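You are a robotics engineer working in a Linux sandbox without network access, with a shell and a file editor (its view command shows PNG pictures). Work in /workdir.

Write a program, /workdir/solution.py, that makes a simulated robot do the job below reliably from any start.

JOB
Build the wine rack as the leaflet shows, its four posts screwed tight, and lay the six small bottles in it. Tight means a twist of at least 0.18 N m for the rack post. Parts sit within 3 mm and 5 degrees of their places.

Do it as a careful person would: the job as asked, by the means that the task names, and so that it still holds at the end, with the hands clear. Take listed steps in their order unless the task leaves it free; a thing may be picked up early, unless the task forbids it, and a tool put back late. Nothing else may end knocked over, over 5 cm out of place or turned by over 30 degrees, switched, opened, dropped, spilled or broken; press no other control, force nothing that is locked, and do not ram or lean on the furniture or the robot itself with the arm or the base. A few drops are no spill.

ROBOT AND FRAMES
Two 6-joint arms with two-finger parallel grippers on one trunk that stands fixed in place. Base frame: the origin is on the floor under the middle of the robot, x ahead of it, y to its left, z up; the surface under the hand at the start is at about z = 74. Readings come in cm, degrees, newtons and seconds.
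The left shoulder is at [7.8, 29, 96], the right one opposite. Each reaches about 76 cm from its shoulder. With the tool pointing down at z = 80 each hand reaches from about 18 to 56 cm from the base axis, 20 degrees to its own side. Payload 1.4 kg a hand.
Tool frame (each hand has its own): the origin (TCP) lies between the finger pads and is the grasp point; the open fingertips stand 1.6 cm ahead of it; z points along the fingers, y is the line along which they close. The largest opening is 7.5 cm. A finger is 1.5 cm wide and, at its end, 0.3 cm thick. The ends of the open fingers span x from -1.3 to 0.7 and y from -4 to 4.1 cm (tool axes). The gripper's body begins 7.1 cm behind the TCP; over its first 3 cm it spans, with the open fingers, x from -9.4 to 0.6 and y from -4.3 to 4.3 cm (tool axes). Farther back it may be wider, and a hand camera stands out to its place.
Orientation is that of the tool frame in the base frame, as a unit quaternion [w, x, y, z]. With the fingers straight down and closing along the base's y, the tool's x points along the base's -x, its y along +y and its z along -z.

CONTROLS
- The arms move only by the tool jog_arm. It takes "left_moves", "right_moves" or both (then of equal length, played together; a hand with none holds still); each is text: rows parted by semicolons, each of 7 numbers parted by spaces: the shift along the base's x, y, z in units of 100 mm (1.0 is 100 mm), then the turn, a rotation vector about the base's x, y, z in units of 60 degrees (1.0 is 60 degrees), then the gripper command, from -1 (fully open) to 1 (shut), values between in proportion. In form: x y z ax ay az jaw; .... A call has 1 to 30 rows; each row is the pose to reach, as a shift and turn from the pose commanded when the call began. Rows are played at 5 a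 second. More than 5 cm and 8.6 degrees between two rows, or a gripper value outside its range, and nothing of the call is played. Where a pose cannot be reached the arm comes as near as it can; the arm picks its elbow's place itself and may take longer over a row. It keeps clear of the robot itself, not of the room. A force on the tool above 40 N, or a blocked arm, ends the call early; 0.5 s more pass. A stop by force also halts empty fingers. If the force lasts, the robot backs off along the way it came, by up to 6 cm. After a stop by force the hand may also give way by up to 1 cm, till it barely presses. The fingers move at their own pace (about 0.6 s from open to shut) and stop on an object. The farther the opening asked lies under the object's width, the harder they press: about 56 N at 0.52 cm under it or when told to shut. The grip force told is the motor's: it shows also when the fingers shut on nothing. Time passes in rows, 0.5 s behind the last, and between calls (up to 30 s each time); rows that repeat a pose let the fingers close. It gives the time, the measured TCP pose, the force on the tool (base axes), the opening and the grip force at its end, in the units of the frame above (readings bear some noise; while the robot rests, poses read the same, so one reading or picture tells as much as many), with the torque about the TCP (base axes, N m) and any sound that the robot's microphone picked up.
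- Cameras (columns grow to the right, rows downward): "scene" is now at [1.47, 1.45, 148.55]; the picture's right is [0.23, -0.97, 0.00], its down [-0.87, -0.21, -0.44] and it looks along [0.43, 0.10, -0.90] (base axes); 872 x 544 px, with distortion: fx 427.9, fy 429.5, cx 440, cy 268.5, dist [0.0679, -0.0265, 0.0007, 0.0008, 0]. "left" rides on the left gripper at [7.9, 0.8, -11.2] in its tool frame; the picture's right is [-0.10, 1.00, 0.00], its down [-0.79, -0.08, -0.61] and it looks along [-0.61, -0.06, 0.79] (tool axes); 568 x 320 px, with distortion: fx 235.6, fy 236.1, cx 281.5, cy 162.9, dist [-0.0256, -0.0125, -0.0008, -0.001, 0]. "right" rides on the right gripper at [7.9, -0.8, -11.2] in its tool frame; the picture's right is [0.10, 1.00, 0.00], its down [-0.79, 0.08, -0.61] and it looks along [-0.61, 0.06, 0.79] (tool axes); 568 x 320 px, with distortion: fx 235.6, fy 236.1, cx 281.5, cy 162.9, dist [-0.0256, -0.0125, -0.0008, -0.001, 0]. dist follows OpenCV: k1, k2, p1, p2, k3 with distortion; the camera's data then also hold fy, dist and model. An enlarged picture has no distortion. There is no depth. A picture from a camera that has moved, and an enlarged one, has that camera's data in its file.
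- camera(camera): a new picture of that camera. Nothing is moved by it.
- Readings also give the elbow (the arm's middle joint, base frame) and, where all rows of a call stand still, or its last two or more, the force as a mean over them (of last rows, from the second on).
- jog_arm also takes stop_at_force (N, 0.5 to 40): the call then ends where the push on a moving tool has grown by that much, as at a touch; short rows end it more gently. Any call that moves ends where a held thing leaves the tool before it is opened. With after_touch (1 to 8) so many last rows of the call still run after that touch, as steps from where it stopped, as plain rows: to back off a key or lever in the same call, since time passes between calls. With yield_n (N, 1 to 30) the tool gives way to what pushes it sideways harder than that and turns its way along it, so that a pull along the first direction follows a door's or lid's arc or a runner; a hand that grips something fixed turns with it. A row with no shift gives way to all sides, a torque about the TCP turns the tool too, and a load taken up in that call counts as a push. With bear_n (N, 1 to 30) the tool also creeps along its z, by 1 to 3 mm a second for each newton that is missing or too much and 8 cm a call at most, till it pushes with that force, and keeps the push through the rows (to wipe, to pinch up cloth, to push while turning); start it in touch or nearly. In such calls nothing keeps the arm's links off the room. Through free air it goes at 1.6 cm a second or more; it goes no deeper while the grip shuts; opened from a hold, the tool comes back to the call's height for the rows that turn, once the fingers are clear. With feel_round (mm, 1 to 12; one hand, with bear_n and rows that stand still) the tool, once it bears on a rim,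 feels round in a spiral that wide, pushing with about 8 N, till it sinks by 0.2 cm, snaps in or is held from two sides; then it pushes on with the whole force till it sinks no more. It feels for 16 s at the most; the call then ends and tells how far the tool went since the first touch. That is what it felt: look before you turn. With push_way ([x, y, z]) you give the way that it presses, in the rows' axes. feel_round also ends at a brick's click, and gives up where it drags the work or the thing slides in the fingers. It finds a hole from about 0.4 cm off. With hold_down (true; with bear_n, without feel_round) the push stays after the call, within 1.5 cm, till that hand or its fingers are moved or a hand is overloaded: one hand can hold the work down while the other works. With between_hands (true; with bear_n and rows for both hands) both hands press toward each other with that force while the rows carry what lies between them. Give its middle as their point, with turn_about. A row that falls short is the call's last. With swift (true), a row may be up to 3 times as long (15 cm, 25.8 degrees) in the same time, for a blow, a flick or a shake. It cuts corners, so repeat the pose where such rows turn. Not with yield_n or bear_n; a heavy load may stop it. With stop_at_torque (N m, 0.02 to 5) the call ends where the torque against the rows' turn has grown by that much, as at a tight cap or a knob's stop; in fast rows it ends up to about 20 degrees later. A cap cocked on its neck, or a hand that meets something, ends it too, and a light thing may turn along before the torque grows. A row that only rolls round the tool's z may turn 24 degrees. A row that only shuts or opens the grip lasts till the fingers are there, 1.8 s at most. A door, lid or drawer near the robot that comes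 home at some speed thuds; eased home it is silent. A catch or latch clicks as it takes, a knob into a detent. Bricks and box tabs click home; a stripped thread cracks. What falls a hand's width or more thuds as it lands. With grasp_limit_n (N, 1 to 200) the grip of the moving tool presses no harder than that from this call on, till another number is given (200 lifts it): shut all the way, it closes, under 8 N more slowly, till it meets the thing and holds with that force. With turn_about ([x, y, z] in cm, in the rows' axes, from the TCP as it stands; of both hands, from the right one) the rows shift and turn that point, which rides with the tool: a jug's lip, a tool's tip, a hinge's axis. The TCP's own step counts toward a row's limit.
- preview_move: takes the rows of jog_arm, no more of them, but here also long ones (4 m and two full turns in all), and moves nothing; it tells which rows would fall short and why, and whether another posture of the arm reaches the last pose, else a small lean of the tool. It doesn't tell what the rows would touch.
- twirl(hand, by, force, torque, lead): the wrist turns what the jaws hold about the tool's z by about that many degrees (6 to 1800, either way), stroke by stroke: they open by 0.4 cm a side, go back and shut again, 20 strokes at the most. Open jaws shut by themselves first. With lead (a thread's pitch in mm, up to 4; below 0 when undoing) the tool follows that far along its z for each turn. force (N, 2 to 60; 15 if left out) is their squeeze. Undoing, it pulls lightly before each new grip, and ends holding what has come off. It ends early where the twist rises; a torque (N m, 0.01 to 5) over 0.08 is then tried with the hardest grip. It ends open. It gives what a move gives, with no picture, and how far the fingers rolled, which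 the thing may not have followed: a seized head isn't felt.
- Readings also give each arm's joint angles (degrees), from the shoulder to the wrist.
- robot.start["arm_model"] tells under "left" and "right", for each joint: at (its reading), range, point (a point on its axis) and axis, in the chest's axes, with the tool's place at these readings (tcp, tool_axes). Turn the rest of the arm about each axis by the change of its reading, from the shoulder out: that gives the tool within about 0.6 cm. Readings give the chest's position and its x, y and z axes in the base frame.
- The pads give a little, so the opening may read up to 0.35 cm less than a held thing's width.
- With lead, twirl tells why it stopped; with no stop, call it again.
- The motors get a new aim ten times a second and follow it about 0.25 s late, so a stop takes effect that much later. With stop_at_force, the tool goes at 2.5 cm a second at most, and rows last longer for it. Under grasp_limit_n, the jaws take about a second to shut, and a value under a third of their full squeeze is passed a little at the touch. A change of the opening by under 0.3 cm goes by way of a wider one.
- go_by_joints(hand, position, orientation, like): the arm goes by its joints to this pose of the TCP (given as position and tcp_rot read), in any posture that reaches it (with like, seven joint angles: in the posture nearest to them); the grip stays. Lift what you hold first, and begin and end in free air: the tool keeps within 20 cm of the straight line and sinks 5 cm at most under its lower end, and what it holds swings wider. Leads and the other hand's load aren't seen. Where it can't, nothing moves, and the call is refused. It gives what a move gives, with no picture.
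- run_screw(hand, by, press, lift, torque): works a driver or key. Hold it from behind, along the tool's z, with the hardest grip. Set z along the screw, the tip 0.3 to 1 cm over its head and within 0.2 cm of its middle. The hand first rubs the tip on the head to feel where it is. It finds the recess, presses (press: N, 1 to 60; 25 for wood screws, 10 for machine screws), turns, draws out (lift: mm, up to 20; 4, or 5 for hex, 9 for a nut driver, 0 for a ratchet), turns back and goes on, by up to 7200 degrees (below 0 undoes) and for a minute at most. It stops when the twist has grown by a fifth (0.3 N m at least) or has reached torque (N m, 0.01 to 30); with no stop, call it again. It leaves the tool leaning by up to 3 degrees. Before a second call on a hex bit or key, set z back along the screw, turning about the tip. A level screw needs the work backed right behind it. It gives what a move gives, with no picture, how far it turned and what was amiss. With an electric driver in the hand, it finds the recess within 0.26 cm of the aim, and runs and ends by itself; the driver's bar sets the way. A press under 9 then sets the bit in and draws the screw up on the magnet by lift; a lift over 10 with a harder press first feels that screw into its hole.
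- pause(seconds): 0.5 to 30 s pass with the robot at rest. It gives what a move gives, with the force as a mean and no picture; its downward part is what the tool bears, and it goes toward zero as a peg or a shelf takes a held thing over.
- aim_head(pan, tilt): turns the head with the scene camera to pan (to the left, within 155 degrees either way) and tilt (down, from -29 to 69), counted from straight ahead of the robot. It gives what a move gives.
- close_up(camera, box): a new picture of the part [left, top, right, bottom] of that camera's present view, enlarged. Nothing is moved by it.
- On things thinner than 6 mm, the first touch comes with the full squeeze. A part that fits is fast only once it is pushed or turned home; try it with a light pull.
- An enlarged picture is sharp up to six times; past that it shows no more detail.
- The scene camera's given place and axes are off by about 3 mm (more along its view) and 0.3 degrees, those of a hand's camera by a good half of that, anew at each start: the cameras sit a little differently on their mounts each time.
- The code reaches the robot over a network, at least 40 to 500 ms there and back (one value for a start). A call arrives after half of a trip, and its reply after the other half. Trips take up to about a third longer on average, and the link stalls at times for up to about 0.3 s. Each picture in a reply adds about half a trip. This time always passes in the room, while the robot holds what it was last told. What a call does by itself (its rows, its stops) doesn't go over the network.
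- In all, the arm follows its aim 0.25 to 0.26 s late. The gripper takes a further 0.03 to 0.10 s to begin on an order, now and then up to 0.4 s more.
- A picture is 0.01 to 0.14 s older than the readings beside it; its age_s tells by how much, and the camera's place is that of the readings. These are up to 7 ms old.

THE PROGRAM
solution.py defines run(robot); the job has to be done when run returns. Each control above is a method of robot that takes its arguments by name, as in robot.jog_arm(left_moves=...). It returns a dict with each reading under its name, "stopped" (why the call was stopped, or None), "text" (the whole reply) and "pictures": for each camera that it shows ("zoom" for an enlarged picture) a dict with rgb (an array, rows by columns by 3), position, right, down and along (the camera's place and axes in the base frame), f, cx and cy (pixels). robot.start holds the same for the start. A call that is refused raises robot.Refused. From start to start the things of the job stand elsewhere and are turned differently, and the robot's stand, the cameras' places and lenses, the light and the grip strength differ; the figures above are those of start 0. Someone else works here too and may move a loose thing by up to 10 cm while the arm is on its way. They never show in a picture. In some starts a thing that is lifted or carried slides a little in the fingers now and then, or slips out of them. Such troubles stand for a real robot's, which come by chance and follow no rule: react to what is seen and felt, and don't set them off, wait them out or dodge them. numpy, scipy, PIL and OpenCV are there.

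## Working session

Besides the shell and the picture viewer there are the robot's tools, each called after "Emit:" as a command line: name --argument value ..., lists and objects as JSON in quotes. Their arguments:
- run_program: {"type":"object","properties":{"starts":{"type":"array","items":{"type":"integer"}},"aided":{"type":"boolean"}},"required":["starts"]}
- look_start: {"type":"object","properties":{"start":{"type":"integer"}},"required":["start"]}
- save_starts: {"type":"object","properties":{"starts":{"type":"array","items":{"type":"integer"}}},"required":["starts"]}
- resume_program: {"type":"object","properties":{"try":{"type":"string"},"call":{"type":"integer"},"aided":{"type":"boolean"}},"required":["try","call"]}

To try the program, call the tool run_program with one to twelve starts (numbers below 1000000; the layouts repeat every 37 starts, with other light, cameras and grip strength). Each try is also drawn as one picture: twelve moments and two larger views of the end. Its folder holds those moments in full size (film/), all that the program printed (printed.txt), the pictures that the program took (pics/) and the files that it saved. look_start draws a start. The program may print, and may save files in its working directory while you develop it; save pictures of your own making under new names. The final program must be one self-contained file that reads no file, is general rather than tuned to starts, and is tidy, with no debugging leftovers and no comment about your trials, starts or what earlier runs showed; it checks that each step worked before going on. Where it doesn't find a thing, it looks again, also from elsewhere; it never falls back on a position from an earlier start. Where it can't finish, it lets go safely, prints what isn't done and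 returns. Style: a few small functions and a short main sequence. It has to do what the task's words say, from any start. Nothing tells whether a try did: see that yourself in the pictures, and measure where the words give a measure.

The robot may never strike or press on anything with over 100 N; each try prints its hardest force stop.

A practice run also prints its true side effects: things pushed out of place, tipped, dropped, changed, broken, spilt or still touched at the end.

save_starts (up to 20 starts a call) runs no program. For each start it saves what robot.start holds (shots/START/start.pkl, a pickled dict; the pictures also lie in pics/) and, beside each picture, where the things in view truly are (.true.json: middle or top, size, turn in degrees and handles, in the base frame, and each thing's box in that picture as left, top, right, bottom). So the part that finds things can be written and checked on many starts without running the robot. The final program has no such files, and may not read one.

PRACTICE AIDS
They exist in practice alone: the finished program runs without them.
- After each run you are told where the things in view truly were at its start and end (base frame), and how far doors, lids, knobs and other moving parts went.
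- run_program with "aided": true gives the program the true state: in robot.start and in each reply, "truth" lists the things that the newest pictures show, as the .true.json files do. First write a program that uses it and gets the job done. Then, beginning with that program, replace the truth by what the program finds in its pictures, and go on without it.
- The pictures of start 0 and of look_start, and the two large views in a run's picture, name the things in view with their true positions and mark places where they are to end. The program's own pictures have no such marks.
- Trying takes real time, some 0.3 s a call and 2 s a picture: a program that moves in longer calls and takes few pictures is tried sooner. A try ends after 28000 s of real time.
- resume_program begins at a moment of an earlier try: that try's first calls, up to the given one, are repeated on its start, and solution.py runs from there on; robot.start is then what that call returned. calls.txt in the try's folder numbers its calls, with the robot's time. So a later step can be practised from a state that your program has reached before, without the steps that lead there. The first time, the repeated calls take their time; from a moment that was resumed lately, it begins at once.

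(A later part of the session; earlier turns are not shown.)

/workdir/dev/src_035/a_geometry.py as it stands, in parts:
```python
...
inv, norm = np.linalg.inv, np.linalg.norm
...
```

Emit:
run_program --starts '[225,252,226,229,231,235,238,241,242,243,244,247]'

```text
start 225: the program ran to its end; ended at 1669 s after 1154 calls; force stops 0; side effects: none; picture: runs/035_start225/film.png
truly, at the start (base frame, cm): slate base middle [38.0, -12.1, 76.1], turned -88.0 degrees; neck rail middle [35.9, 8.4, 76.6], turned 0.0 degrees; bottle rail middle [35.9, 13.6, 76.2], turned 0.0 degrees; cross tie middle [44.4, 19.3, 75.4], turned 0.0 degrees; small merlot bottle middle [20.1, 23.9, 84.0], turned -104.0 degrees; small merlot bottle middle [40.4, 30.8, 84.0], turned -112.0 degrees; small merlot bottle middle [26.3, 40.7, 83.2], turned -94.0 degrees; neck rail middle [42.4, -63.6, 75.9], turned 165.0 degrees; bottle rail middle [35.0, -38.7, 76.2], turned 0.0 degrees; cross tie middle [43.5, -44.5, 75.4], turned 0.0 degrees; small merlot bottle middle [19.4, -51.5, 84.0], turned -91.0 degrees; small merlot bottle middle [27.8, -14.0, 76.4], turned 175.0 degrees; small merlot bottle middle [66.0, -50.5, 76.7], turned 135.0 degrees; rack post middle [27.2, 26.4, 79.8], turned -147.0 degrees; rack post middle [37.4, 40.8, 79.0], turned 90.0 degrees; rack post middle [26.2, -54.6, 79.8], turned -122.0 degrees
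truly, at the end (base frame, cm): slate base middle [38.1, -12.1, 76.1], turned -87.0 degrees; neck rail middle [32.7, -12.4, 77.4], turned 93.0 degrees; bottle rail middle [43.5, -11.9, 85.6], turned 93.0 degrees; cross tie middle [37.4, 1.4, 86.4], turned 3.0 degrees; small merlot bottle middle [37.9, -4.6, 88.1], turned -87.0 degrees; small merlot bottle middle [38.1, -4.6, 79.5], turned 94.0 degrees; small merlot bottle middle [38.4, -12.2, 88.1], turned -74.0 degrees; neck rail middle [32.6, -12.4, 86.0], turned -87.0 degrees; bottle rail middle [43.6, -11.8, 77.0], turned 93.0 degrees; cross tie middle [38.7, -25.6, 86.4], turned 3.0 degrees; small merlot bottle middle [38.7, -19.6, 79.5], turned 93.0 degrees; small merlot bottle middle [38.5, -12.1, 79.5], turned 93.0 degrees; small merlot bottle middle [38.8, -19.6, 88.1], turned -85.0 degrees; rack post middle [42.9, 1.7, 82.2], turned -115.0 degrees; rack post middle [31.9, 1.1, 82.2], turned -14.0 degrees; rack post middle [33.2, -25.8, 82.2], turned 70.0 degrees
trouble: the post is not where it was
done
5064 s real 188 s cpu

start 252: the program ran to its end; ended at 1843 s after 1186 calls; force stops 0; side effects: none; picture: runs/035_start252/film.png
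truly, at the start (base frame, cm): slate base middle [47.5, -7.5, 76.1], turned -90.0 degrees; neck rail middle [45.0, 13.5, 76.6], turned 0.0 degrees; bottle rail middle [45.0, 18.7, 76.2], turned 0.0 degrees; cross tie middle [59.8, -2.0, 74.6], turned -92.0 degrees; small merlot bottle middle [29.8, 30.8, 84.0], turned -112.0 degrees; small merlot bottle middle [49.5, 40.1, 83.2], turned 168.0 degrees; small merlot bottle middle [58.8, 27.1, 84.0], turned 33.0 degrees; neck rail middle [45.0, -28.5, 76.6], turned 0.0 degrees; bottle rail middle [45.0, -33.7, 76.2], turned 0.0 degrees; cross tie middle [45.2, -45.9, 75.4], turned 69.0 degrees; small merlot bottle middle [35.2, -63.9, 76.3], turned 178.0 degrees; small merlot bottle middle [59.8, -56.4, 83.2], turned 8.0 degrees; small merlot bottle middle [35.2, -43.9, 84.0], turned -161.0 degrees; rack post middle [33.7, 6.7, 79.0], turned -33.0 degrees; rack post middle [29.6, -9.5, 79.0], turned 0.0 degrees; rack post middle [34.2, -16.7, 79.0], turned 113.0 degrees
truly, at the end (base frame, cm): slate base middle [40.6, -6.8, 76.1], turned -88.0 degrees; neck rail middle [35.1, -7.0, 86.0], turned -88.0 degrees; bottle rail middle [46.1, -6.7, 85.6], turned -88.0 degrees; cross tie middle [40.1, 6.7, 86.4], turned -178.0 degrees; small merlot bottle middle [41.2, -14.4, 79.5], turned 93.0 degrees; small merlot bottle middle [40.4, 0.6, 79.5], turned 92.0 degrees; small merlot bottle middle [41.0, -6.8, 88.1], turned 92.0 degrees; neck rail middle [35.1, -7.1, 77.4], turned 92.0 degrees; bottle rail middle [46.1, -6.7, 77.0], turned 92.0 degrees; cross tie middle [41.1, -20.3, 86.4], turned -178.0 degrees; small merlot bottle middle [40.8, 0.7, 88.1], turned 92.0 degrees; small merlot bottle middle [41.1, -14.3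, 88.1], turned 92.0 degrees; small merlot bottle middle [40.9, -6.9, 79.5], turned -86.0 degrees; rack post middle [34.6, 6.5, 82.2], turned -44.0 degrees; rack post middle [35.6, -20.5, 82.2], turned -33.0 degrees; rack post middle [45.6, 6.9, 82.2], turned -52.0 degrees
done
5109 s real 192 s cpu

start 226: the program ran to its end; ended at 2132 s after 1034 calls; force stops 0; side effects: none; picture: runs/035_start226/film.png
truly, at the start (base frame, cm): slate base middle [43.7, -3.5, 76.1], turned 44.0 degrees; neck rail middle [42.8, 17.9, 76.6], turned -2.0 degrees; bottle rail middle [42.9, 23.1, 76.2], turned -2.0 degrees; cross tie middle [53.9, 31.6, 75.4], turned 177.0 degrees; small merlot bottle middle [31.1, 48.3, 83.2], turned -153.0 degrees; small merlot bottle middle [34.8, 38.0, 84.0], turned 39.0 degrees; small merlot bottle middle [45.5, 45.2, 83.2], turned 132.0 degrees; neck rail middle [45.0, -23.5, 76.6], turned 0.0 degrees; bottle rail middle [45.0, -28.7, 76.2], turned 0.0 degrees; cross tie middle [47.2, -38.9, 75.4], turned 83.0 degrees; small merlot bottle middle [35.4, -46.6, 84.0], turned -156.0 degrees; small merlot bottle middle [43.4, -51.9, 83.2], turned 2.0 degrees; small merlot bottle middle [61.1, -40.8, 84.0], turned 19.0 degrees; rack post middle [35.5, 27.8, 79.8], turned -171.0 degrees; rack post middle [56.8, 46.0, 79.0], turned -149.0 degrees; rack post middle [60.5, -50.9, 79.0], turned 110.0 degrees
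truly, at the end (base frame, cm): slate base middle [36.8, -2.7, 76.1], turned 80.0 degrees; neck rail middle [31.4, -1.7, 77.4], turned -100.0 degrees; bottle rail middle [42.2, -3.6, 85.6], turned -100.0 degrees; cross tie middle [39.0, 10.6, 86.4], turned 170.0 degrees; small merlot bottle middle [38.4, 4.7, 88.1], turned -100.0 degrees; small merlot bottle middle [37.1, -2.7, 88.1], turned 80.0 degrees; small merlot bottle middle [35.8, -10.1, 79.5], turned -100.0 degrees; neck rail middle [31.3, -1.7, 86.0], turned 80.0 degrees; bottle rail middle [42.2, -3.6, 77.0], turned 80.0 degrees; cross tie middle [34.4, -15.9, 86.4], turned -10.0 degrees; small merlot bottle middle [37.1, -2.7, 79.5], turned -98.0 degrees; small merlot bottle middle [38.6, 4.7, 79.5], turned 80.0 degrees; small merlot bottle middle [35.6, -10.1, 88.1], turned -100.0 degrees; rack post middle [33.7, 11.5, 82.2], turned 151.0 degrees; rack post middle [44.5, 9.6, 82.2], turned 120.0 degrees; rack post middle [29.0, -15.1, 82.2], turned 165.0 degrees
trouble: the bottle is not where it was
done
5421 s real 149 s cpu

start 229: the program ran to its end; ended at 1756 s after 1073 calls; force stops 0; side effects: none; picture: runs/035_start229/film.png
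truly, at the start (base frame, cm): slate base middle [49.7, -2.1, 76.1], turned -96.0 degrees; neck rail middle [40.9, 19.7, 76.6], turned 2.0 degrees; bottle rail middle [40.7, 24.9, 76.2], turned 2.0 degrees; cross tie middle [49.0, 31.0, 75.4], turned 2.0 degrees; small merlot bottle middle [28.6, 37.4, 84.0], turned -95.0 degrees; small merlot bottle middle [43.5, 43.4, 84.0], turned -116.0 degrees; small merlot bottle middle [36.8, 35.6, 77.1], turned 112.0 degrees; neck rail middle [40.0, -23.5, 76.6], turned 0.0 degrees; bottle rail middle [38.3, -43.0, 76.2], turned -4.0 degrees; cross tie middle [48.5, -34.5, 75.4], turned 0.0 degrees; small merlot bottle middle [27.6, -52.4, 83.2], turned -92.0 degrees; small merlot bottle middle [26.3, -15.8, 83.2], turned -1.0 degrees; small merlot bottle middle [40.8, -50.7, 83.2], turned -166.0 degrees; rack post middle [34.1, 4.2, 79.0], turned 153.0 degrees; rack post middle [28.7, 4.6, 79.0], turned 0.0 degrees; rack post middle [33.9, -17.3, 79.0], turned 59.0 degrees
truly, at the end (base frame, cm): slate base middle [38.5, -3.2, 76.1], turned -90.0 degrees; neck rail middle [32.9, -3.1, 77.4], turned -90.0 degrees; bottle rail middle [44.1, -3.2, 77.0], turned -90.0 degrees; cross tie middle [38.4, 10.3, 86.4], turned 0.0 degrees; small merlot bottle middle [38.7, 4.2, 88.1], turned -88.0 degrees; small merlot bottle middle [38.9, -3.2, 88.1], turned 90.0 degrees; small merlot bottle middle [38.9, -10.7, 88.1], turned -89.0 degrees; neck rail middle [33.0, -3.2, 86.0], turned 90.0 degrees; bottle rail middle [44.0, -3.3, 85.6], turned 90.0 degrees; cross tie middle [38.4, -16.6, 86.4], turned 0.0 degrees; small merlot bottle middle [38.9, -3.1, 79.5], turned 89.0 degrees; small merlot bottle middle [38.8, -10.6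, 79.5], turned -90.0 degrees; small merlot bottle middle [39.0, 4.4, 79.5], turned -90.0 degrees; rack post middle [44.0, 10.3, 82.2], turned -93.0 degrees; rack post middle [44.0, -16.7, 82.2], turned -65.0 degrees; rack post middle [33.0, 10.3, 82.2], turned 67.0 degrees
done
4838 s real 165 s cpu

start 231: the program ran to its end; ended at 1772 s after 1090 calls; force stops 0; side effects: none; picture: runs/035_start231/film.png
truly, at the start (base frame, cm): slate base middle [37.9, 3.1, 76.1], turned 168.0 degrees; neck rail middle [40.0, 23.5, 76.6], turned 0.0 degrees; bottle rail middle [40.0, 28.7, 76.2], turned 0.0 degrees; cross tie middle [46.0, 51.7, 75.1], turned 93.0 degrees; small merlot bottle middle [28.2, 60.0, 76.4], turned -178.0 degrees; small merlot bottle middle [38.7, 40.6, 84.0], turned -34.0 degrees; small merlot bottle middle [56.1, 36.5, 84.0], turned 51.0 degrees; neck rail middle [40.0, -18.5, 76.6], turned 0.0 degrees; bottle rail middle [40.0, -23.7, 76.2], turned 0.0 degrees; cross tie middle [60.5, -41.5, 74.6], turned -77.0 degrees; small merlot bottle middle [24.4, -37.9, 84.0], turned -27.0 degrees; small merlot bottle middle [40.8, -55.1, 76.3], turned -6.0 degrees; small merlot bottle middle [40.8, -35.1, 84.0], turned -70.0 degrees; rack post middle [45.3, 35.2, 79.8], turned 81.0 degrees; rack post middle [39.0, 52.9, 79.0], turned -50.0 degrees; rack post middle [24.0, -14.4, 79.0], turned -124.0 degrees
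truly, at the end (base frame, cm): slate base middle [34.6, 2.0, 76.1], turned 99.0 degrees; neck rail middle [29.2, 1.1, 77.4], turned -81.0 degrees; bottle rail middle [40.1, 2.9, 77.0], turned -81.0 degrees; cross tie middle [32.6, 15.3, 86.4], turned 9.0 degrees; small merlot bottle middle [33.8, 9.5, 88.1], turned -81.0 degrees; small merlot bottle middle [36.1, -5.3, 79.5], turned 99.0 degrees; small merlot bottle middle [35.1, 2.0, 79.5], turned 99.0 degrees; neck rail middle [29.2, 1.1, 86.0], turned 99.0 degrees; bottle rail middle [40.1, 2.8, 85.6], turned 99.0 degrees; cross tie middle [36.7, -11.3, 86.4], turned 9.0 degrees; small merlot bottle middle [34.8, 2.0, 88.1], turned -81.0 degrees; small merlot bottle middle [36.1, -5.4, 88.1], turned 97.0 degrees; small merlot bottle middle [33.9, 9.5, 79.5], turned 99.0 degrees; rack post middle [38.0, 16.2, 82.2], turned -1.0 degrees; rack post middle [27.1, 14.5, 82.2], turned -136.0 degrees; rack post middle [31.3, -12.1, 82.2], turned -104.0 degrees
done
4969 s real 162 s cpu

start 235: the program ran to its end; ended at 2302 s after 1222 calls; force stops 0; side effects: none; picture: runs/035_start235/film.png
truly, at the start (base frame, cm): slate base middle [39.4, -2.6, 76.1], turned 85.0 degrees; neck rail middle [45.0, 18.5, 76.6], turned 0.0 degrees; bottle rail middle [45.0, 23.7, 76.2], turned 0.0 degrees; cross tie middle [37.7, 40.2, 75.4], turned -74.0 degrees; small merlot bottle middle [49.0, 48.9, 83.2], turned -103.0 degrees; small merlot bottle middle [48.6, 36.7, 84.0], turned -11.0 degrees; small merlot bottle middle [56.9, 32.8, 84.0], turned -27.0 degrees; neck rail middle [45.0, -23.5, 76.6], turned 0.0 degrees; bottle rail middle [45.0, -28.7, 76.2], turned 0.0 degrees; cross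 tie middle [54.3, -52.0, 74.6], turned -177.0 degrees; small merlot bottle middle [35.1, -40.0, 84.0], turned -149.0 degrees; small merlot bottle middle [33.9, -51.8, 83.2], turned -71.0 degrees; small merlot bottle middle [67.3, -32.3, 83.2], turned -30.0 degrees; rack post middle [61.3, 2.4, 79.0], turned 96.0 degrees; rack post middle [61.7, 47.1, 79.0], turned 163.0 degrees; rack post middle [75.3, -31.7, 79.0], turned -83.0 degrees
truly, at the end (base frame, cm): slate base middle [39.4, -2.5, 76.1], turned 85.0 degrees; neck rail middle [34.1, -1.9, 77.4], turned -95.0 degrees; bottle rail middle [44.8, -2.9, 77.0], turned -95.0 degrees; cross tie middle [40.8, 11.0, 86.4], turned 175.0 degrees; small merlot bottle middle [39.2, -10.0, 79.5], turned 85.0 degrees; small merlot bottle middle [40.6, 5.0, 79.5], turned -95.0 degrees; small merlot bottle middle [40.5, 5.0, 88.1], turned -96.0 degrees; neck rail middle [34.0, -2.0, 86.0], turned 85.0 degrees; bottle rail middle [44.9, -3.0, 85.6], turned 85.0 degrees; cross tie middle [38.3, -15.9, 86.4], turned 175.0 degrees; small merlot bottle middle [39.9, -2.5, 88.1], turned -94.0 degrees; small merlot bottle middle [39.8, -2.5, 79.5], turned 85.0 degrees; small merlot bottle middle [39.0, -10.0, 88.1], turned -95.0 degrees; rack post middle [35.2, 11.4, 82.2], turned 110.0 degrees; rack post middle [46.2, 10.4, 82.2], turned -175.0 degrees; rack post middle [43.7, -16.5, 82.2], turned -19.0 degrees
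trouble: the post is not where it was
done
6046 s real 198 s cpu

start 238: the program ran to its end; ended at 2076 s after 1506 calls; force stops 1, the hardest at 40 N; side effects: none; picture: runs/035_start238/film.png
truly, at the start (base frame, cm): slate base middle [37.2, 1.3, 76.1], turned -91.0 degrees; neck rail middle [18.9, 6.1, 75.9], turned 87.0 degrees; bottle rail middle [34.6, 29.0, 76.2], turned 0.0 degrees; cross tie middle [39.8, 57.3, 74.6], turned -5.0 degrees; small merlot bottle middle [25.9, 47.5, 84.0], turned 146.0 degrees; small merlot bottle middle [50.2, 11.3, 83.2], turned -92.0 degrees; small merlot bottle middle [33.4, 40.1, 84.0], turned -1.0 degrees; neck rail middle [35.0, -18.5, 76.6], turned 0.0 degrees; bottle rail middle [35.0, -23.7, 76.2], turned 0.0 degrees; cross tie middle [26.7, -35.3, 75.4], turned 100.0 degrees; small merlot bottle middle [38.2, -49.0, 83.2], turned -37.0 degrees; small merlot bottle middle [28.4, -48.9, 83.2], turned 4.0 degrees; small merlot bottle middle [55.4, -43.3, 83.2], turned -65.0 degrees; rack post middle [25.7, 16.5, 79.0], turned 151.0 degrees; rack post middle [19.9, -46.4, 79.0], turned -3.0 degrees; rack post middle [32.5, -32.5, 79.8], turned 73.0 degrees
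truly, at the end (base frame, cm): slate base middle [37.3, 1.3, 76.1], turned -91.0 degrees; neck rail middle [31.7, 1.5, 86.0], turned 88.0 degrees; bottle rail middle [42.8, 1.1, 77.0], turned -91.0 degrees; cross tie middle [37.6, 14.9, 86.4], turned -1.0 degrees; small merlot bottle middle [37.5, -6.1, 88.1], turned -92.0 degrees; small merlot bottle middle [37.4, -6.3, 79.5], turned 89.0 degrees; small merlot bottle middle [37.8, 8.9, 88.1], turned 89.0 degrees; neck rail middle [31.7, 1.4, 77.4], turned 89.0 degrees; bottle rail middle [42.8, 1.3, 85.6], turned 88.0 degrees; cross tie middle [36.9, -12.2, 86.4], turned 178.0 degrees; small merlot bottle middle [37.7, 8.8, 79.5], turned 89.0 degrees; small merlot bottle middle [37.5, 1.2, 79.5], turned 89.0 degrees; small merlot bottle middle [37.5, 1.4, 88.1], turned 88.0 degrees; rack post middle [32.1, 15.0, 82.2], turned -172.0 degrees; rack post middle [42.4, -12.3, 82.2], turned -65.0 degrees; rack post middle [43.1, 14.7, 82.2], turned -141.0 degrees
trouble: the post does not go on
trouble: the right arm was stopped: stopped in row 2 (right hand): the force on the tool passed its limit at 40 N (the readings are from after the stop); the commanded pose is now the measured one
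done
6060 s real 246 s cpu

start 241: the program ran to its end; ended at 1727 s after 1000 calls; force stops 0; side effects: none; picture: runs/035_start241/film.png
truly, at the start (base frame, cm): slate base middle [41.9, 7.0, 76.1], turned 176.0 degrees; neck rail middle [40.0, 23.5, 76.6], turned 0.0 degrees; bottle rail middle [40.0, 28.7, 76.2], turned 0.0 degrees; cross tie middle [43.6, 35.2, 75.4], turned -168.0 degrees; small merlot bottle middle [32.2, 38.7, 84.0], turned -175.0 degrees; small merlot bottle middle [39.5, 60.0, 76.3], turned 179.0 degrees; small merlot bottle middle [56.5, 60.9, 76.3], turned -2.0 degrees; neck rail middle [40.0, -18.5, 76.6], turned 0.0 degrees; bottle rail middle [40.0, -23.7, 76.2], turned 0.0 degrees; cross tie middle [42.6, -32.1, 75.4], turned 172.0 degrees; small merlot bottle middle [56.8, -41.0, 84.0], turned -171.0 degrees; small merlot bottle middle [25.4, -42.3, 84.0], turned -44.0 degrees; small merlot bottle middle [48.6, -55.6, 76.3], turned 1.0 degrees; rack post middle [27.7, 49.1, 79.0], turned -161.0 degrees; rack post middle [49.4, 51.0, 79.0], turned -71.0 degrees; rack post middle [37.8, -46.2, 79.0], turned -87.0 degrees
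truly, at the end (base frame, cm): slate base middle [38.5, 1.8, 76.1], turned 96.0 degrees; neck rail middle [33.1, 1.3, 77.4], turned -84.0 degrees; bottle rail middle [44.0, 2.5, 77.0], turned -84.0 degrees; cross tie middle [37.1, 15.2, 86.4], turned -174.0 degrees; small merlot bottle middle [39.8, -5.5, 79.5], turned 96.0 degrees; small merlot bottle middle [38.2, 9.4, 88.1], turned -83.0 degrees; small merlot bottle middle [39.7, -5.5, 88.1], turned 96.0 degrees; neck rail middle [33.1, 1.3, 86.0], turned 96.0 degrees; bottle rail middle [44.0, 2.5, 85.6], turned 96.0 degrees; cross tie middle [39.9, -11.6, 86.4], turned -174.0 degrees; small merlot bottle middle [38.1, 9.4, 79.5], turned 96.0 degrees; small merlot bottle middle [38.7, 1.9, 79.5], turned -84.0 degrees; small merlot bottle middle [39.0, 1.9, 88.1], turned -84.0 degrees; rack post middle [31.7, 14.7, 82.2], turned 81.0 degrees; rack post middle [42.6, 15.8, 82.2], turned -120.0 degrees; rack post middle [34.4, -12.2, 82.2], turned 76.0 degrees
done
4764 s real 141 s cpu

start 242: the program ran to its end; ended at 1762 s after 998 calls; force stops 0; side effects: none; picture: runs/035_start242/film.png
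truly, at the start (base frame, cm): slate base middle [46.8, -11.8, 76.1], turned -85.0 degrees; neck rail middle [40.0, 8.5, 76.6], turned 0.0 degrees; bottle rail middle [40.0, 13.7, 76.2], turned 0.0 degrees; cross tie middle [49.9, 39.8, 74.6], turned 142.0 degrees; small merlot bottle middle [29.6, 44.7, 76.3], turned 178.0 degrees; small merlot bottle middle [43.0, 23.7, 84.0], turned 33.0 degrees; small merlot bottle middle [55.7, 19.7, 84.0], turned -41.0 degrees; neck rail middle [40.3, -32.9, 76.6], turned 3.0 degrees; bottle rail middle [40.6, -38.1, 76.2], turned 3.0 degrees; cross tie middle [49.4, -43.4, 75.4], turned 3.0 degrees; small merlot bottle middle [34.9, -51.2, 84.0], turned 74.0 degrees; small merlot bottle middle [31.6, -60.1, 83.2], turned 140.0 degrees; small merlot bottle middle [50.7, -55.0, 84.0], turned 97.0 degrees; rack post middle [31.3, -11.1, 79.0], turned 160.0 degrees; rack post middle [24.5, 20.6, 79.8], turned 67.0 degrees; rack post middle [44.7, -63.2, 79.0], turned 96.0 degrees
truly, at the end (base frame, cm): slate base middle [39.8, -11.3, 76.1], turned -89.0 degrees; neck rail middle [34.3, -11.4, 86.0], turned -89.0 degrees; bottle rail middle [45.3, -11.1, 85.6], turned 91.0 degrees; cross tie middle [39.5, 2.1, 86.4], turned -179.0 degrees; small merlot bottle middle [40.1, -18.8, 88.1], turned -89.0 degrees; small merlot bottle middle [39.9, -3.7, 79.5], turned -89.0 degrees; small merlot bottle middle [40.0, -3.8, 88.1], turned -89.0 degrees; neck rail middle [34.3, -11.3, 77.4], turned 91.0 degrees; bottle rail middle [45.2, -11.2, 77.0], turned 91.0 degrees; cross tie middle [40.1, -24.8, 86.4], turned 1.0 degrees; small merlot bottle middle [40.1, -18.7, 79.5], turned -89.0 degrees; small merlot bottle middle [40.1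, -11.2, 79.5], turned -89.0 degrees; small merlot bottle middle [40.0, -11.3, 88.1], turned -88.0 degrees; rack post middle [45.0, 2.3, 82.2], turned -174.0 degrees; rack post middle [34.0, 2.1, 82.2], turned 103.0 degrees; rack post middle [45.6, -24.7, 82.2], turned -120.0 degrees
done
4761 s real 150 s cpu

start 243: the program ran to its end; ended at 2014 s after 1209 calls; force stops 0; side effects: none; picture: runs/035_start243/film.png
truly, at the start (base frame, cm): slate base middle [50.3, -4.0, 76.1], turned -89.0 degrees; neck rail middle [45.0, 18.5, 76.6], turned 0.0 degrees; bottle rail middle [45.0, 23.7, 76.2], turned 0.0 degrees; cross tie middle [53.5, 29.5, 75.4], turned 0.0 degrees; small merlot bottle middle [37.6, 39.5, 84.0], turned -127.0 degrees; small merlot bottle middle [31.3, 47.9, 83.2], turned -100.0 degrees; small merlot bottle middle [51.6, 41.6, 84.0], turned -139.0 degrees; neck rail middle [45.0, -23.5, 76.6], turned 0.0 degrees; bottle rail middle [45.0, -28.7, 76.2], turned 0.0 degrees; cross tie middle [57.2, -35.1, 75.4], turned 8.0 degrees; small merlot bottle middle [47.1, -43.7, 84.0], turned -20.0 degrees; small merlot bottle middle [31.6, -51.7, 83.2], turned 154.0 degrees; small merlot bottle middle [55.5, -59.2, 76.3], turned 177.0 degrees; rack post middle [33.9, 30.2, 79.8], turned -107.0 degrees; rack post middle [38.7, 47.3, 79.0], turned -72.0 degrees; rack post middle [38.7, -4.2, 79.0], turned 52.0 degrees
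truly, at the end (base frame, cm): slate base middle [36.8, -4.1, 76.1], turned -86.0 degrees; neck rail middle [31.3, -4.6, 77.4], turned -86.0 degrees; bottle rail middle [42.3, -3.7, 77.0], turned -86.0 degrees; cross tie middle [35.7, 9.3, 86.4], turned 5.0 degrees; small merlot bottle middle [36.7, 3.3, 79.5], turned 94.0 degrees; small merlot bottle middle [37.2, -4.1, 79.5], turned 95.0 degrees; small merlot bottle middle [36.5, 3.3, 88.1], turned -85.0 degrees; neck rail middle [31.2, -4.6, 86.0], turned 94.0 degrees; bottle rail middle [42.3, -3.7, 85.6], turned 94.0 degrees; cross tie middle [37.8, -17.6, 86.4], turned 4.0 degrees; small merlot bottle middle [37.0, -4.1, 88.1], turned 95.0 degrees; small merlot bottle middle [37.7, -11.7, 79.5], turned -85.0 degrees; small merlot bottle middle [37.5, -11.6, 88.1], turned 95.0 degrees; rack post middle [30.3, 8.9, 82.2], turned -154.0 degrees; rack post middle [41.2, 9.7, 82.2], turned -72.0 degrees; rack post middle [32.3, -18.0, 82.2], turned -28.0 degrees
done
5428 s real 175 s cpu

start 244: the program ran to its end; ended at 2148 s after 1269 calls; force stops 0; side effects: none; picture: runs/035_start244/film.png
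truly, at the start (base frame, cm): slate base middle [54.9, -2.7, 76.1], turned -90.0 degrees; neck rail middle [45.0, 16.6, 76.6], turned 1.0 degrees; bottle rail middle [45.0, 23.7, 76.2], turned 0.0 degrees; cross tie middle [53.5, 29.5, 75.4], turned 0.0 degrees; small merlot bottle middle [30.4, 36.9, 84.0], turned 143.0 degrees; small merlot bottle middle [36.6, 45.9, 83.2], turned -139.0 degrees; small merlot bottle middle [54.3, 38.1, 84.0], turned -64.0 degrees; neck rail middle [42.2, -22.3, 76.6], turned 1.0 degrees; bottle rail middle [42.3, -27.5, 76.2], turned 1.0 degrees; cross tie middle [53.5, -34.7, 75.4], turned 12.0 degrees; small merlot bottle middle [28.9, -39.5, 84.0], turned 66.0 degrees; small merlot bottle middle [49.2, -51.0, 83.2], turned 0.0 degrees; small merlot bottle middle [57.1, -51.4, 83.2], turned -72.0 degrees; rack post middle [52.0, 45.3, 79.0], turned -97.0 degrees; rack post middle [57.4, 45.1, 79.0], turned -5.0 degrees; rack post middle [36.6, -5.9, 79.0], turned -168.0 degrees
truly, at the end (base frame, cm): slate base middle [40.5, -2.3, 76.1], turned -91.0 degrees; neck rail middle [35.1, -2.1, 86.0], turned -91.0 degrees; bottle rail middle [46.0, -2.6, 77.0], turned -92.0 degrees; cross tie middle [40.9, 11.2, 86.4], turned -2.0 degrees; small merlot bottle middle [40.9, -2.4, 79.5], turned -92.0 degrees; small merlot bottle middle [41.0, 5.1, 79.5], turned -92.0 degrees; small merlot bottle middle [41.2, 5.2, 88.1], turned -92.0 degrees; neck rail middle [35.1, -2.2, 77.4], turned 89.0 degrees; bottle rail middle [46.1, -2.4, 85.6], turned 89.0 degrees; cross tie middle [40.1, -15.8, 86.4], turned -1.0 degrees; small merlot bottle middle [40.7, -9.8, 79.5], turned -94.0 degrees; small merlot bottle middle [41.0, -2.3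, 88.1], turned -91.0 degrees; small merlot bottle middle [40.7, -9.8, 88.1], turned 88.0 degrees; rack post middle [35.3, 11.3, 82.2], turned 135.0 degrees; rack post middle [46.3, 11.0, 82.2], turned -91.0 degrees; rack post middle [45.7, -16.0, 82.2], turned -80.0 degrees
trouble: the bottle is not where it was
trouble: the left arm was stopped: stopped in row 2 (left hand): the arm was blocked (hand on something outside); the commanded pose is now the measured one
done
5876 s real 199 s cpu

start 247: the program ran to its end; ended at 1777 s after 1105 calls; force stops 0; side effects: none; picture: runs/035_start247/film.png
truly, at the start (base frame, cm): slate base middle [46.8, 3.2, 76.1], turned -91.0 degrees; neck rail middle [40.0, 23.5, 76.6], turned 0.0 degrees; bottle rail middle [40.0, 28.7, 76.2], turned 0.0 degrees; cross tie middle [37.0, 35.4, 75.4], turned -171.0 degrees; small merlot bottle middle [52.4, 36.6, 84.0], turned 75.0 degrees; small merlot bottle middle [28.0, 16.3, 83.2], turned 117.0 degrees; small merlot bottle middle [46.2, 44.8, 84.0], turned 63.0 degrees; neck rail middle [39.3, -17.3, 76.6], turned 0.0 degrees; bottle rail middle [39.3, -22.5, 76.2], turned 0.0 degrees; cross tie middle [47.9, -28.2, 75.4], turned 0.0 degrees; small merlot bottle middle [39.3, -47.1, 83.2], turned -65.0 degrees; small merlot bottle middle [62.5, -28.5, 83.2], turned -101.0 degrees; small merlot bottle middle [70.3, -36.4, 76.8], turned -138.0 degrees; rack post middle [42.0, 52.7, 75.3], turned -6.0 degrees; rack post middle [50.4, 52.9, 79.0], turned 80.0 degrees; rack post middle [31.7, -6.7, 79.0], turned 101.0 degrees
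truly, at the end (base frame, cm): slate base middle [41.2, 3.0, 76.1], turned -93.0 degrees; neck rail middle [35.7, 3.4, 77.4], turned -94.0 degrees; bottle rail middle [46.7, 2.8, 77.0], turned -93.0 degrees; cross tie middle [42.0, 16.5, 86.4], turned 177.0 degrees; small merlot bottle middle [41.5, 3.0, 88.1], turned -93.0 degrees; small merlot bottle middle [41.9, 10.6, 79.5], turned 86.0 degrees; small merlot bottle middle [41.0, -4.4, 79.5], turned -93.0 degrees; neck rail middle [35.6, 3.4, 86.0], turned 87.0 degrees; bottle rail middle [46.7, 2.8, 85.6], turned 86.0 degrees; cross tie middle [40.3, -10.4, 86.4], turned -3.0 degrees; small merlot bottle middle [41.4, 3.1, 79.5], turned 86.0 degrees; small merlot bottle middle [41.1, -4.5, 88.1], turned 87.0 degrees; small merlot bottle middle [41.9, 10.6, 88.1], turned 84.0 degrees; rack post middle [36.5, 16.8, 82.2], turned -156.0 degrees; rack post middle [47.5, 16.2, 82.2], turned 82.0 degrees; rack post middle [45.8, -10.8, 82.2], turned 136.0 degrees
trouble: the bottle does not sit in its place
done
4964 s real 165 s cpu
```

```bash
cd /workdir/dev; cat > ev10.py <<'E'
"""errors of the true end places; input rows: start | base x y yaw | x y z ... of the other parts"""
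import sys,numpy as np
np.set_printoptions(precision=2,suppress=True,linewidth=200)
def nominal(z):
    if z in(79.5,88.1): return 'bottle',[(x,.35) for x in(-7.5,0,7.5)]
    if z==82.2: return 'post',[(x,y) for x in(-13.5,13.5) for y in(-5.5,5.5)]
    if z==86.4: return 'tie',[(-13.5,0),(13.5,0)]
    return 'rail',[(0,5.5 if z in(77.0,85.6) else -5.5)]
for l in open(sys.argv[1]):
    s,b,r=l.split('|');b=np.array(b.split(),float);P=np.array(r.replace(',',' ').split(),float).reshape(-1,3)
    yaw=b[2] if np.sin(np.radians(b[2]))<0 else b[2]-180;best=None
    K=[nominal(z) for z in P[:,2]]
    for a in np.radians(yaw+np.linspace(-.5,.5,21)):
        Q=(P[:,:2]-b[:2])@np.array([[np.cos(a),-np.sin(a)],[np.sin(a),np.cos(a)]])
        E=np.array([min((q-n for n in np.array(k[1])),key=np.linalg.norm) for q,k in zip(Q,K)])
        c=sum((e**2).sum() for e,k in zip(E,K) if k[0]=='post')
        if best is None or c<best[0]: best=c,E
    E=best[1];d=np.linalg.norm(E,axis=1)
    print(s,len(P),{n:round(float(max(x for x,k in zip(d,K) if k[0]==n)),2) for n in('post','rail','tie','bottle')},'bottle y',np.array([e[1] for e,k in zip(E,K) if k[0]=='bottle']))
E
cat > end035.txt <<'E'
225|38.1 -12.1 -87|32.7 -12.4 77.4 43.5 -11.9 85.6 37.4 1.4 86.4 37.9 -4.6 88.1 38.1 -4.6 79.5 38.4 -12.2 88.1 32.6 -12.4 86.0 43.6 -11.8 77.0 38.7 -25.6 86.4 38.7 -19.6 79.5 38.5 -12.1 79.5 38.8 -19.6 88.1 42.9 1.7 82.2 31.9 1.1 82.2 33.2 -25.8 82.2
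252|40.6 -6.8 -88|35.1 -7.0 86.0 46.1 -6.7 85.6 40.1 6.7 86.4 41.2 -14.4 79.5 40.4 0.6 79.5 41.0 -6.8 88.1 35.1 -7.1 77.4 46.1 -6.7 77.0 41.1 -20.3 86.4 40.8 0.7 88.1 41.1 -14.3 88.1 40.9 -6.9 79.5 34.6 6.5 82.2 35.6 -20.5 82.2 45.6 6.9 82.2
226|36.8 -2.7 80|31.4 -1.7 77.4 42.2 -3.6 85.6 39.0 10.6 86.4 38.4 4.7 88.1 37.1 -2.7 88.1 35.8 -10.1 79.5 31.3 -1.7 86.0 42.2 -3.6 77.0 34.4 -15.9 86.4 37.1 -2.7 79.5 38.6 4.7 79.5 35.6 -10.1 88.1 33.7 11.5 82.2 44.5 9.6 82.2 29.0 -15.1 82.2
229|38.5 -3.2 -90|32.9 -3.1 77.4 44.1 -3.2 77.0 38.4 10.3 86.4 38.7 4.2 88.1 38.9 -3.2 88.1 38.9 -10.7 88.1 33.0 -3.2 86.0 44.0 -3.3 85.6 38.4 -16.6 86.4 38.9 -3.1 79.5 38.8 -10.6 79.5 39.0 4.4 79.5 44.0 10.3 82.2 44.0 -16.7 82.2 33.0 10.3 82.2
231|34.6 2.0 99|29.2 1.1 77.4 40.1 2.9 77.0 32.6 15.3 86.4 33.8 9.5 88.1 36.1 -5.3 79.5 35.1 2.0 79.5 29.2 1.1 86.0 40.1 2.8 85.6 36.7 -11.3 86.4 34.8 2.0 88.1 36.1 -5.4 88.1 33.9 9.5 79.5 38.0 16.2 82.2 27.1 14.5 82.2 31.3 -12.1 82.2
235|39.4 -2.5 85|34.1 -1.9 77.4 44.8 -2.9 77.0 40.8 11.0 86.4 39.2 -10.0 79.5 40.6 5.0 79.5 40.5 5.0 88.1 34.0 -2.0 86.0 44.9 -3.0 85.6 38.3 -15.9 86.4 39.9 -2.5 88.1 39.8 -2.5 79.5 39.0 -10.0 88.1 35.2 11.4 82.2 46.2 10.4 82.2 43.7 -16.5 82.2
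238|37.3 1.3 -91|31.7 1.5 86.0 42.8 1.1 77.0 37.6 14.9 86.4 37.5 -6.1 88.1 37.4 -6.3 79.5 37.8 8.9 88.1 31.7 1.4 77.4 42.8 1.3 85.6 36.9 -12.2 86.4 37.7 8.8 79.5 37.5 1.2 79.5 37.5 1.4 88.1 32.1 15.0 82.2 42.4 -12.3 82.2 43.1 14.7 82.2
241|38.5 1.8 96|33.1 1.3 77.4 44.0 2.5 77.0 37.1 15.2 86.4 39.8 -5.5 79.5 38.2 9.4 88.1 39.7 -5.5 88.1 33.1 1.3 86.0 44.0 2.5 85.6 39.9 -11.6 86.4 38.1 9.4 79.5 38.7 1.9 79.5 39.0 1.9 88.1 31.7 14.7 82.2 42.6 15.8 82.2 34.4 -12.2 82.2
242|39.8 -11.3 -89|34.3 -11.4 86.0 45.3 -11.1 85.6 39.5 2.1 86.4 40.1 -18.8 88.1 39.9 -3.7 79.5 40.0 -3.8 88.1 34.3 -11.3 77.4 45.2 -11.2 77.0 40.1 -24.8 86.4 40.1 -18.7 79.5 40.1 -11.2 79.5 40.0 -11.3 88.1 45.0 2.3 82.2 34.0 2.1 82.2 45.6 -24.7 82.2
243|36.8 -4.1 -86|31.3 -4.6 77.4 42.3 -3.7 77.0 35.7 9.3 86.4 36.7 3.3 79.5 37.2 -4.1 79.5 36.5 3.3 88.1 31.2 -4.6 86.0 42.3 -3.7 85.6 37.8 -17.6 86.4 37.0 -4.1 88.1 37.7 -11.7 79.5 37.5 -11.6 88.1 30.3 8.9 82.2 41.2 9.7 82.2 32.3 -18.0 82.2
244|40.5 -2.3 -91|35.1 -2.1 86.0 46.0 -2.6 77.0 40.9 11.2 86.4 40.9 -2.4 79.5 41.0 5.1 79.5 41.2 5.2 88.1 35.1 -2.2 77.4 46.1 -2.4 85.6 40.1 -15.8 86.4 40.7 -9.8 79.5 41.0 -2.3 88.1 40.7 -9.8 88.1 35.3 11.3 82.2 46.3 11.0 82.2 45.7 -16.0 82.2
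247|41.2 3.0 -93|35.7 3.4 77.4 46.7 2.8 77.0 42.0 16.5 86.4 41.5 3.0 88.1 41.9 10.6 79.5 41.0 -4.4 79.5 35.6 3.4 86.0 46.7 2.8 85.6 40.3 -10.4 86.4 41.4 3.1 79.5 41.1 -4.5 88.1 41.9 10.6 88.1 36.5 16.8 82.2 47.5 16.2 82.2 45.8 -10.8 82.2
E
python3 ev10.py end035.txt; cd ..; grep -h "MEASURED" runs/035_*/log.txt | cut -c1-70 | paste - - | head -30; grep -c SLIDE runs/035_*/log.txt | tr '\n' ' '
```

```text
225 15 {'post': 0.08, 'rail': 0.12, 'tie': 0.06, 'bottle': 0.18} bottle y [-0.18  0.02 -0.06 -0.12  0.05 -0.02]
252 15 {'post': 0.01, 'rail': 0.1, 'tie': 0.01, 'bottle': 0.3} bottle y [-0.03 -0.28  0.05  0.12 -0.13 -0.05]
226 15 {'post': 0.08, 'rail': 0.1, 'tie': 0.13, 'bottle': 0.26} bottle y [-0.05 -0.05 -0.06 -0.05  0.15 -0.26]
229 15 {'post': 0.0, 'rail': 0.14, 'tie': 0.14, 'bottle': 0.18} bottle y [-0.15  0.05  0.05  0.05 -0.05  0.15]
231 15 {'post': 0.1, 'rail': 0.08, 'tie': 0.09, 'bottle': 0.16} bottle y [ 0.01  0.01  0.14 -0.15 -0.01  0.11]
235 15 {'post': 0.09, 'rail': 0.2, 'tie': 0.16, 'bottle': 0.17} bottle y [ 0.15  0.15  0.05  0.15  0.05 -0.05]
238 15 {'post': 0.08, 'rail': 0.13, 'tie': 0.11, 'bottle': 0.19} bottle y [ 0.03 -0.06 -0.04 -0.13 -0.15 -0.15]
241 15 {'post': 0.03, 'rail': 0.15, 'tie': 0.06, 'bottle': 0.24} bottle y [ 0.21  0.11  0.11  0.01 -0.14  0.16]
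242 15 {'post': 0.02, 'rail': 0.12, 'tie': 0.1, 'bottle': 0.23} bottle y [-0.21 -0.08  0.01 -0.21 -0.05 -0.15]
243 15 {'post': 0.1, 'rail': 0.14, 'tie': 0.1, 'bottle': 0.22} bottle y [ 0.11  0.05 -0.09 -0.15 -0.03 -0.22]
244 15 {'post': 0.08, 'rail': 0.17, 'tie': 0.08, 'bottle': 0.17} bottle y [ 0.05 -0.02  0.17  0.03  0.15  0.03]
247 15 {'post': 0.07, 'rail': 0.14, 'tie': 0.11, 'bottle': 0.19} bottle y [-0.05 -0.12 -0.1  -0.16  0.01 -0.12]
 1235.0 MEASURED call 822 [-0.29 -0.13  0.03] true 	 1275.4 MEASURED call 843 [ 0.02 -0.14  0.03] true 
 1667.9 MEASURED call 1153 [-0.02 -0.14  0.04] true 	 1582.4 MEASURED call 746 [0.01 0.19 0.01] true 
 1640.8 MEASURED call 770 [ 0.01  0.15 -0.  ] true 	 2129.7 MEASURED call 1033 [-0.02  0.   -0.15] true 
 1316.8 MEASURED call 754 [ 0.09  0.16 -0.03] true 	 1712.8 MEASURED call 1049 [ 0.15 -0.06  0.19] true 
 1755.1 MEASURED call 1072 [ 0.13 -0.06  0.08] true 	 1252.8 MEASURED call 711 [0.18 0.06 0.17] true 
 1293.8 MEASURED call 731 [0.16 0.06 0.17] true 	 1335.9 MEASURED call 754 [0.15 0.06 0.14] true 
 1771.0 MEASURED call 1089 [-0.11 -0.01  0.03] true 	 1789.1 MEASURED call 932 [0.01 0.1  0.1 ] true 
 2300.0 MEASURED call 1221 [ 0.11 -0.03 -0.1 ] true 	 1622.0 MEASURED call 1146 [-0.07 -0.05  0.01] true 
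 2075.3 MEASURED call 1505 [-0.09  0.02  0.15] true 	 1204.5 MEASURED call 647 [-0.11  0.15  0.01] true 
 1725.9 MEASURED call 999 [0.13 0.09 0.1 ] true 	 1253.9 MEASURED call 673 [ 0.   -0.15  0.  ] true 
 1760.5 MEASURED call 997 [-0.03  0.16 -0.09] true 	 1528.4 MEASURED call 897 [0.15 0.03 0.16] true 
 2011.8 MEASURED call 1208 [-0.05  0.06 -0.07] true 	 1613.5 MEASURED call 926 [-0.   -0.05  0.04] true 
 2096.7 MEASURED call 1243 [0.2  0.04 0.13] true 	 2146.7 MEASURED call 1268 [0.14 0.03 0.13] true 
 1319.9 MEASURED call 780 [-0.07 -0.03  0.  ] true 	 1776.4 MEASURED call 1104 [ 0.08  0.12 -0.03] true 
 1355.8 MEASURED call 842 [ 0.02 -0.15  0.03] true 	 1798.1 MEASURED call 1163 [-0.18 -0.09  0.15] true 
 1842.2 MEASURED call 1185 [ 0.04 -0.1   0.14] true 	
runs/035_start225/log.txt:1 runs/035_start226/log.txt:1 runs/035_start229/log.txt:1 runs/035_start231/log.txt:2 runs/035_start235/log.txt:0 runs/035_start238/log.txt:0 runs/035_start241/log.txt:0 runs/035_start242/log.txt:0 runs/035_start243/log.txt:0 runs/035_start244/log.txt:1 runs/035_start247/log.txt:0 runs/035_start252/log.txt:1 
```

View /workdir/runs/035_start225/film.png

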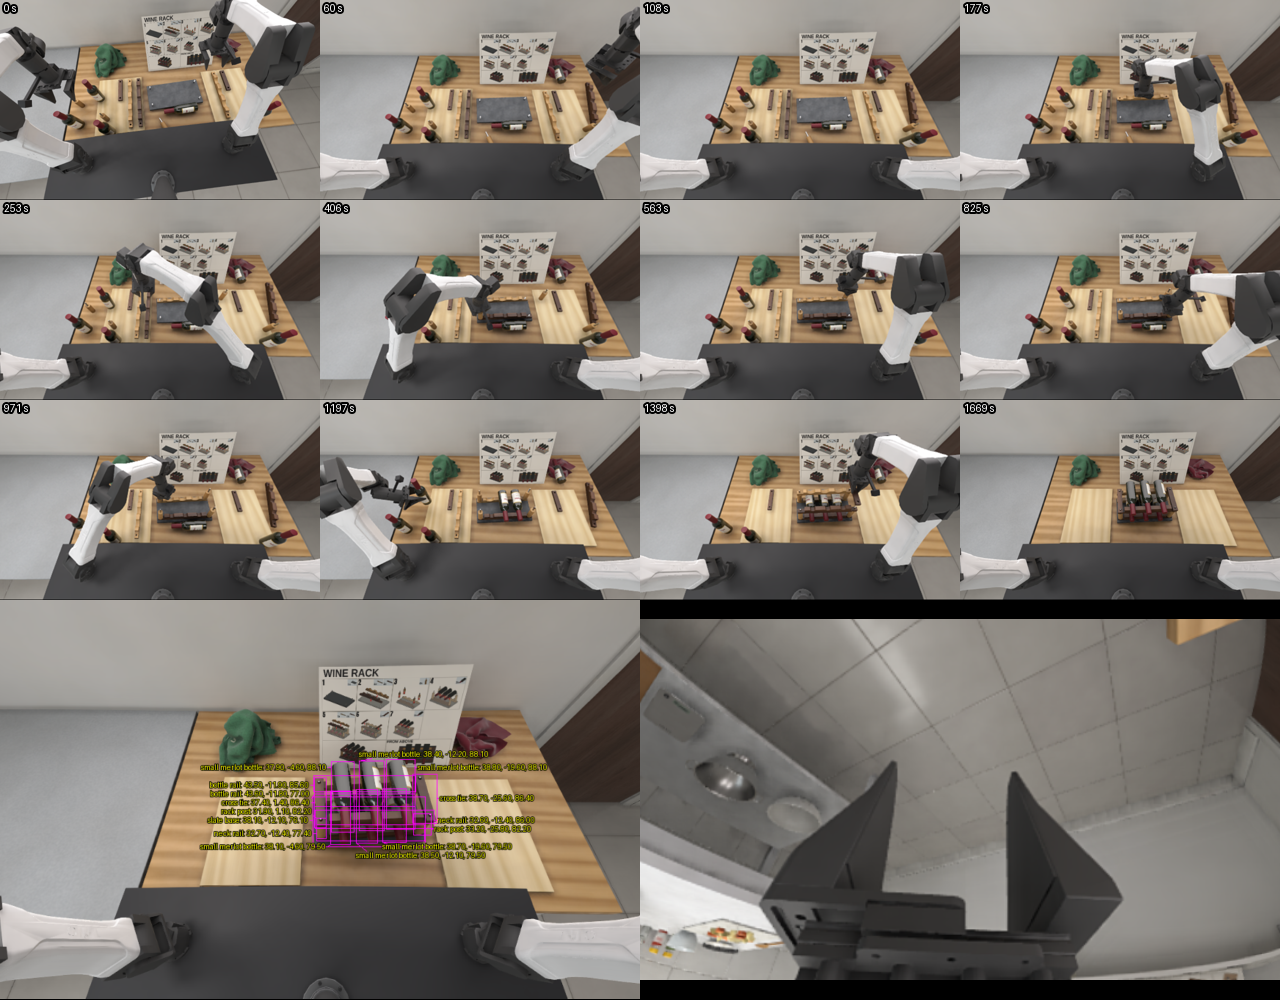

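```bash
cd /workdir; for s in 238 244 247 225 226 235; do echo == $s; grep -B4 -A1 "TROUBLE" runs/035_start$s/log.txt | grep -v "^--" | sed 's/ dq.*//; s/ off \[.*sup/ sup/' | cut -c1-170; done
```

```text
== 238
  527.5   views [-0.01  0.05 -0.08  0.02 -0.16 -0.05  0.24  0.04 -0.51 -0.    0.06 -0.04]
  527.5   track 335 336 post(31,-12,82.9) 1 [ 0.07  0.03  0.03  0.39 -0.09  0.18] 0.92 59
  527.5  watch miss [-0.07  0.    0.79  0.03 -0.02  0.79]  | base 
  529.7    move r 2 [ 30.84 -12.41  84.85] err [ 0.14  0.04  0.13  0.31 -0.42 -0.  ]
  529.7 TROUBLE call 511 the post does not go on
  531.9    move r 6 [ 30.83 -12.49  89.66] err [-0.02 -0.08 -0.2  -0.17  0.22 -0.  ]
 1713.5    move r 2 [18.58  9.23 77.82] err [-1.07 -0.47  0.9  -1.33  2.82 -0.5 ]
 1714.7    move r 2 [18.64  9.22 77.83] err [-1.01 -0.48  0.9  -1.2   2.85 -0.42]
 1715.9    move r 2 [18.59  9.21 77.78] err [-1.06 -0.49  0.85 -1.12  3.02 -0.23]
 1716.9    >> 1224 jog_arm ['stopped in row 2 (right hand): the force on the tool passed its limit at 40 N (the readings are from after the stop); the commanded pose is n
 1716.9 TROUBLE call 1224 the right arm was stopped: stopped in row 2 (right hand): the force on the tool passed its limit at 40 N (the readings are from after the stop);
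 1716.9   shut 0.0
== 244
 1290.1   track 298 bottle(49,-51,83.1) 1 [ 0.11  0.24 -0.07 -0.07 -0.08 -0.  ] 0.65 78
 1292.4    move r 4 [ 46.64 -52.94  82.54] err [-0.18  0.06 -0.64  0.63  0.46 -0.17]
 1292.4  look r 299 ok moved [-0.18 -0.29 -0.13 -0.06  0.41 -0.52] sup 0.80 582
 1292.4   track 300 bottle(49,-51,83.1) 1 [0. 0. 0. 0. 0. 0.] 0.49 74
 1292.4 TROUBLE call 703 the bottle is not where it was
 1292.4 SURVEY call 703 True [<<run_path>.Thing object at 0x7ff1b014f950>, <<run_path>.Thing object at 0x7ff1b23325d0>, <<run_path>.Thing object at 0x7ff1b01b2c90>]
 1505.0   views [-0.02 -0.01  0.03  0.02 -0.4  -0.08 -0.03  0.03 -0.02 -0.    0.    0.19]
 1505.0   track 428 429 bottle(40,-9,80.8) 1 [-0.05  0.19  0.1  -0.02 -0.13  0.49] 0.96 75
 1505.0  watch miss [-0.56 -0.5   1.14 -0.37 -0.5   1.18]  | base 
 1508.6    >> 867 jog_arm ['stopped in row 2 (left hand): the arm was blocked (hand on something outside); the commanded pose is now the measured one']
 1508.6 TROUBLE call 867 the left arm was stopped: stopped in row 2 (left hand): the arm was blocked (hand on something outside); the commanded pose is now the measured o
 1511.4    move l 6 [ 39.08 -10.53  85.77] err [ 0.77 -1.27  0.99 -2.95 -1.55 -0.25]
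== 247
 1176.1  look l 326 ok moved [ 0.06  0.07 -0.1   0.14 -0.15  0.14] sup 0.83 1251
 1176.1   track 327 base(41,3,76.1) 8 [-0.02  0.02  0.    0.   -0.   -0.08] 0.83 626
 1176.1   views [ 0.04 -0.07 -0.04  0.17  0.02  0.19  0.   -0.   -0.02  0.    0.    0.05]
 1176.1   track 328 329 bottle(40,-4,79.5) 1 [-0.79  0.08 -0.12  2.1   0.61 -0.41] 0.87 104
 1176.1 TROUBLE call 681 the bottle does not sit in its place
 1176.1 FINISH bottle(40,-4,79.5) miss [-0.04 -0.76 -0.12 -0.12 -0.76  0.06]  | base 
== 225
   91.4   track 14 post(19,-4,75.2) 1 [-0.09  0.21 -0.02 -0.03 -0.03 -1.17] 0.61 79
   94.3    move l 1 [25.22 -1.6  82.26] err [-0.08  0.05 -0.04  0.51  0.24  0.12]
   94.3  look l 15 ok moved [ 0.09  0.15 -0.08  0.29 -0.28  0.17] sup 0.81 687
   94.3   track 16 post(19,-4,75.2) 1 [ 0.11 -0.2  -0.05 -0.43 -0.29  1.9 ] 0.67 87
   94.3 TROUBLE call 37 the post is not where it was
   94.3 SURVEY call 37 True [<<run_path>.Thing object at 0x7f303d8ba750>]
== 226
 1338.8   track 294 bottle(31,48,83.2) 1 [ 0.04  0.01  0.    0.06 -0.06 -0.  ] 0.71 77
 1341.7    move l 3 [28.42 49.93 83.22] err [-0.14  0.   -0.03  0.    0.33 -0.19]
 1341.7  look l 295 ok moved [ 0.08  0.05  0.   -0.08 -0.03  0.11] sup 0.83 433
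 1341.7   track 296 bottle(31,48,83.2) 1 [0. 0. 0. 0. 0. 0.] 0.45 75
 1341.7 TROUBLE call 622 the bottle is not where it was
 1341.7 SURVEY call 622 True [<<run_path>.Thing object at 0x7f45f3389370>, <<run_path>.Thing object at 0x7f45f3362d50>, <<run_path>.Thing object at 0x7f45f33b6b10>]
== 235
 1159.9    move r 1 [ 69.09 -31.42  82.68] err [ 0.03 -0.06 -0.3  -0.36  0.41  0.01]
 1163.8  look r 389 FAILED moved [0. 0. 0. 0. 0. 0.] sup 0.10 153
 1163.8  look r 390 FAILED moved [-0.02  0.01 -0.04  0.09 -0.   -0.05] sup 0.10 153
 1163.8   track 391 post(75,-31,79.0) 1 [0. 0. 0. 0. 0. 0.] 0.49 81
 1163.8 TROUBLE call 589 the post is not where it was
 1170.8    move r 8 [ 62.71 -31.18  85.74] err [-0.12  0.08 -0.1   0.14  0.1   0.17]
```

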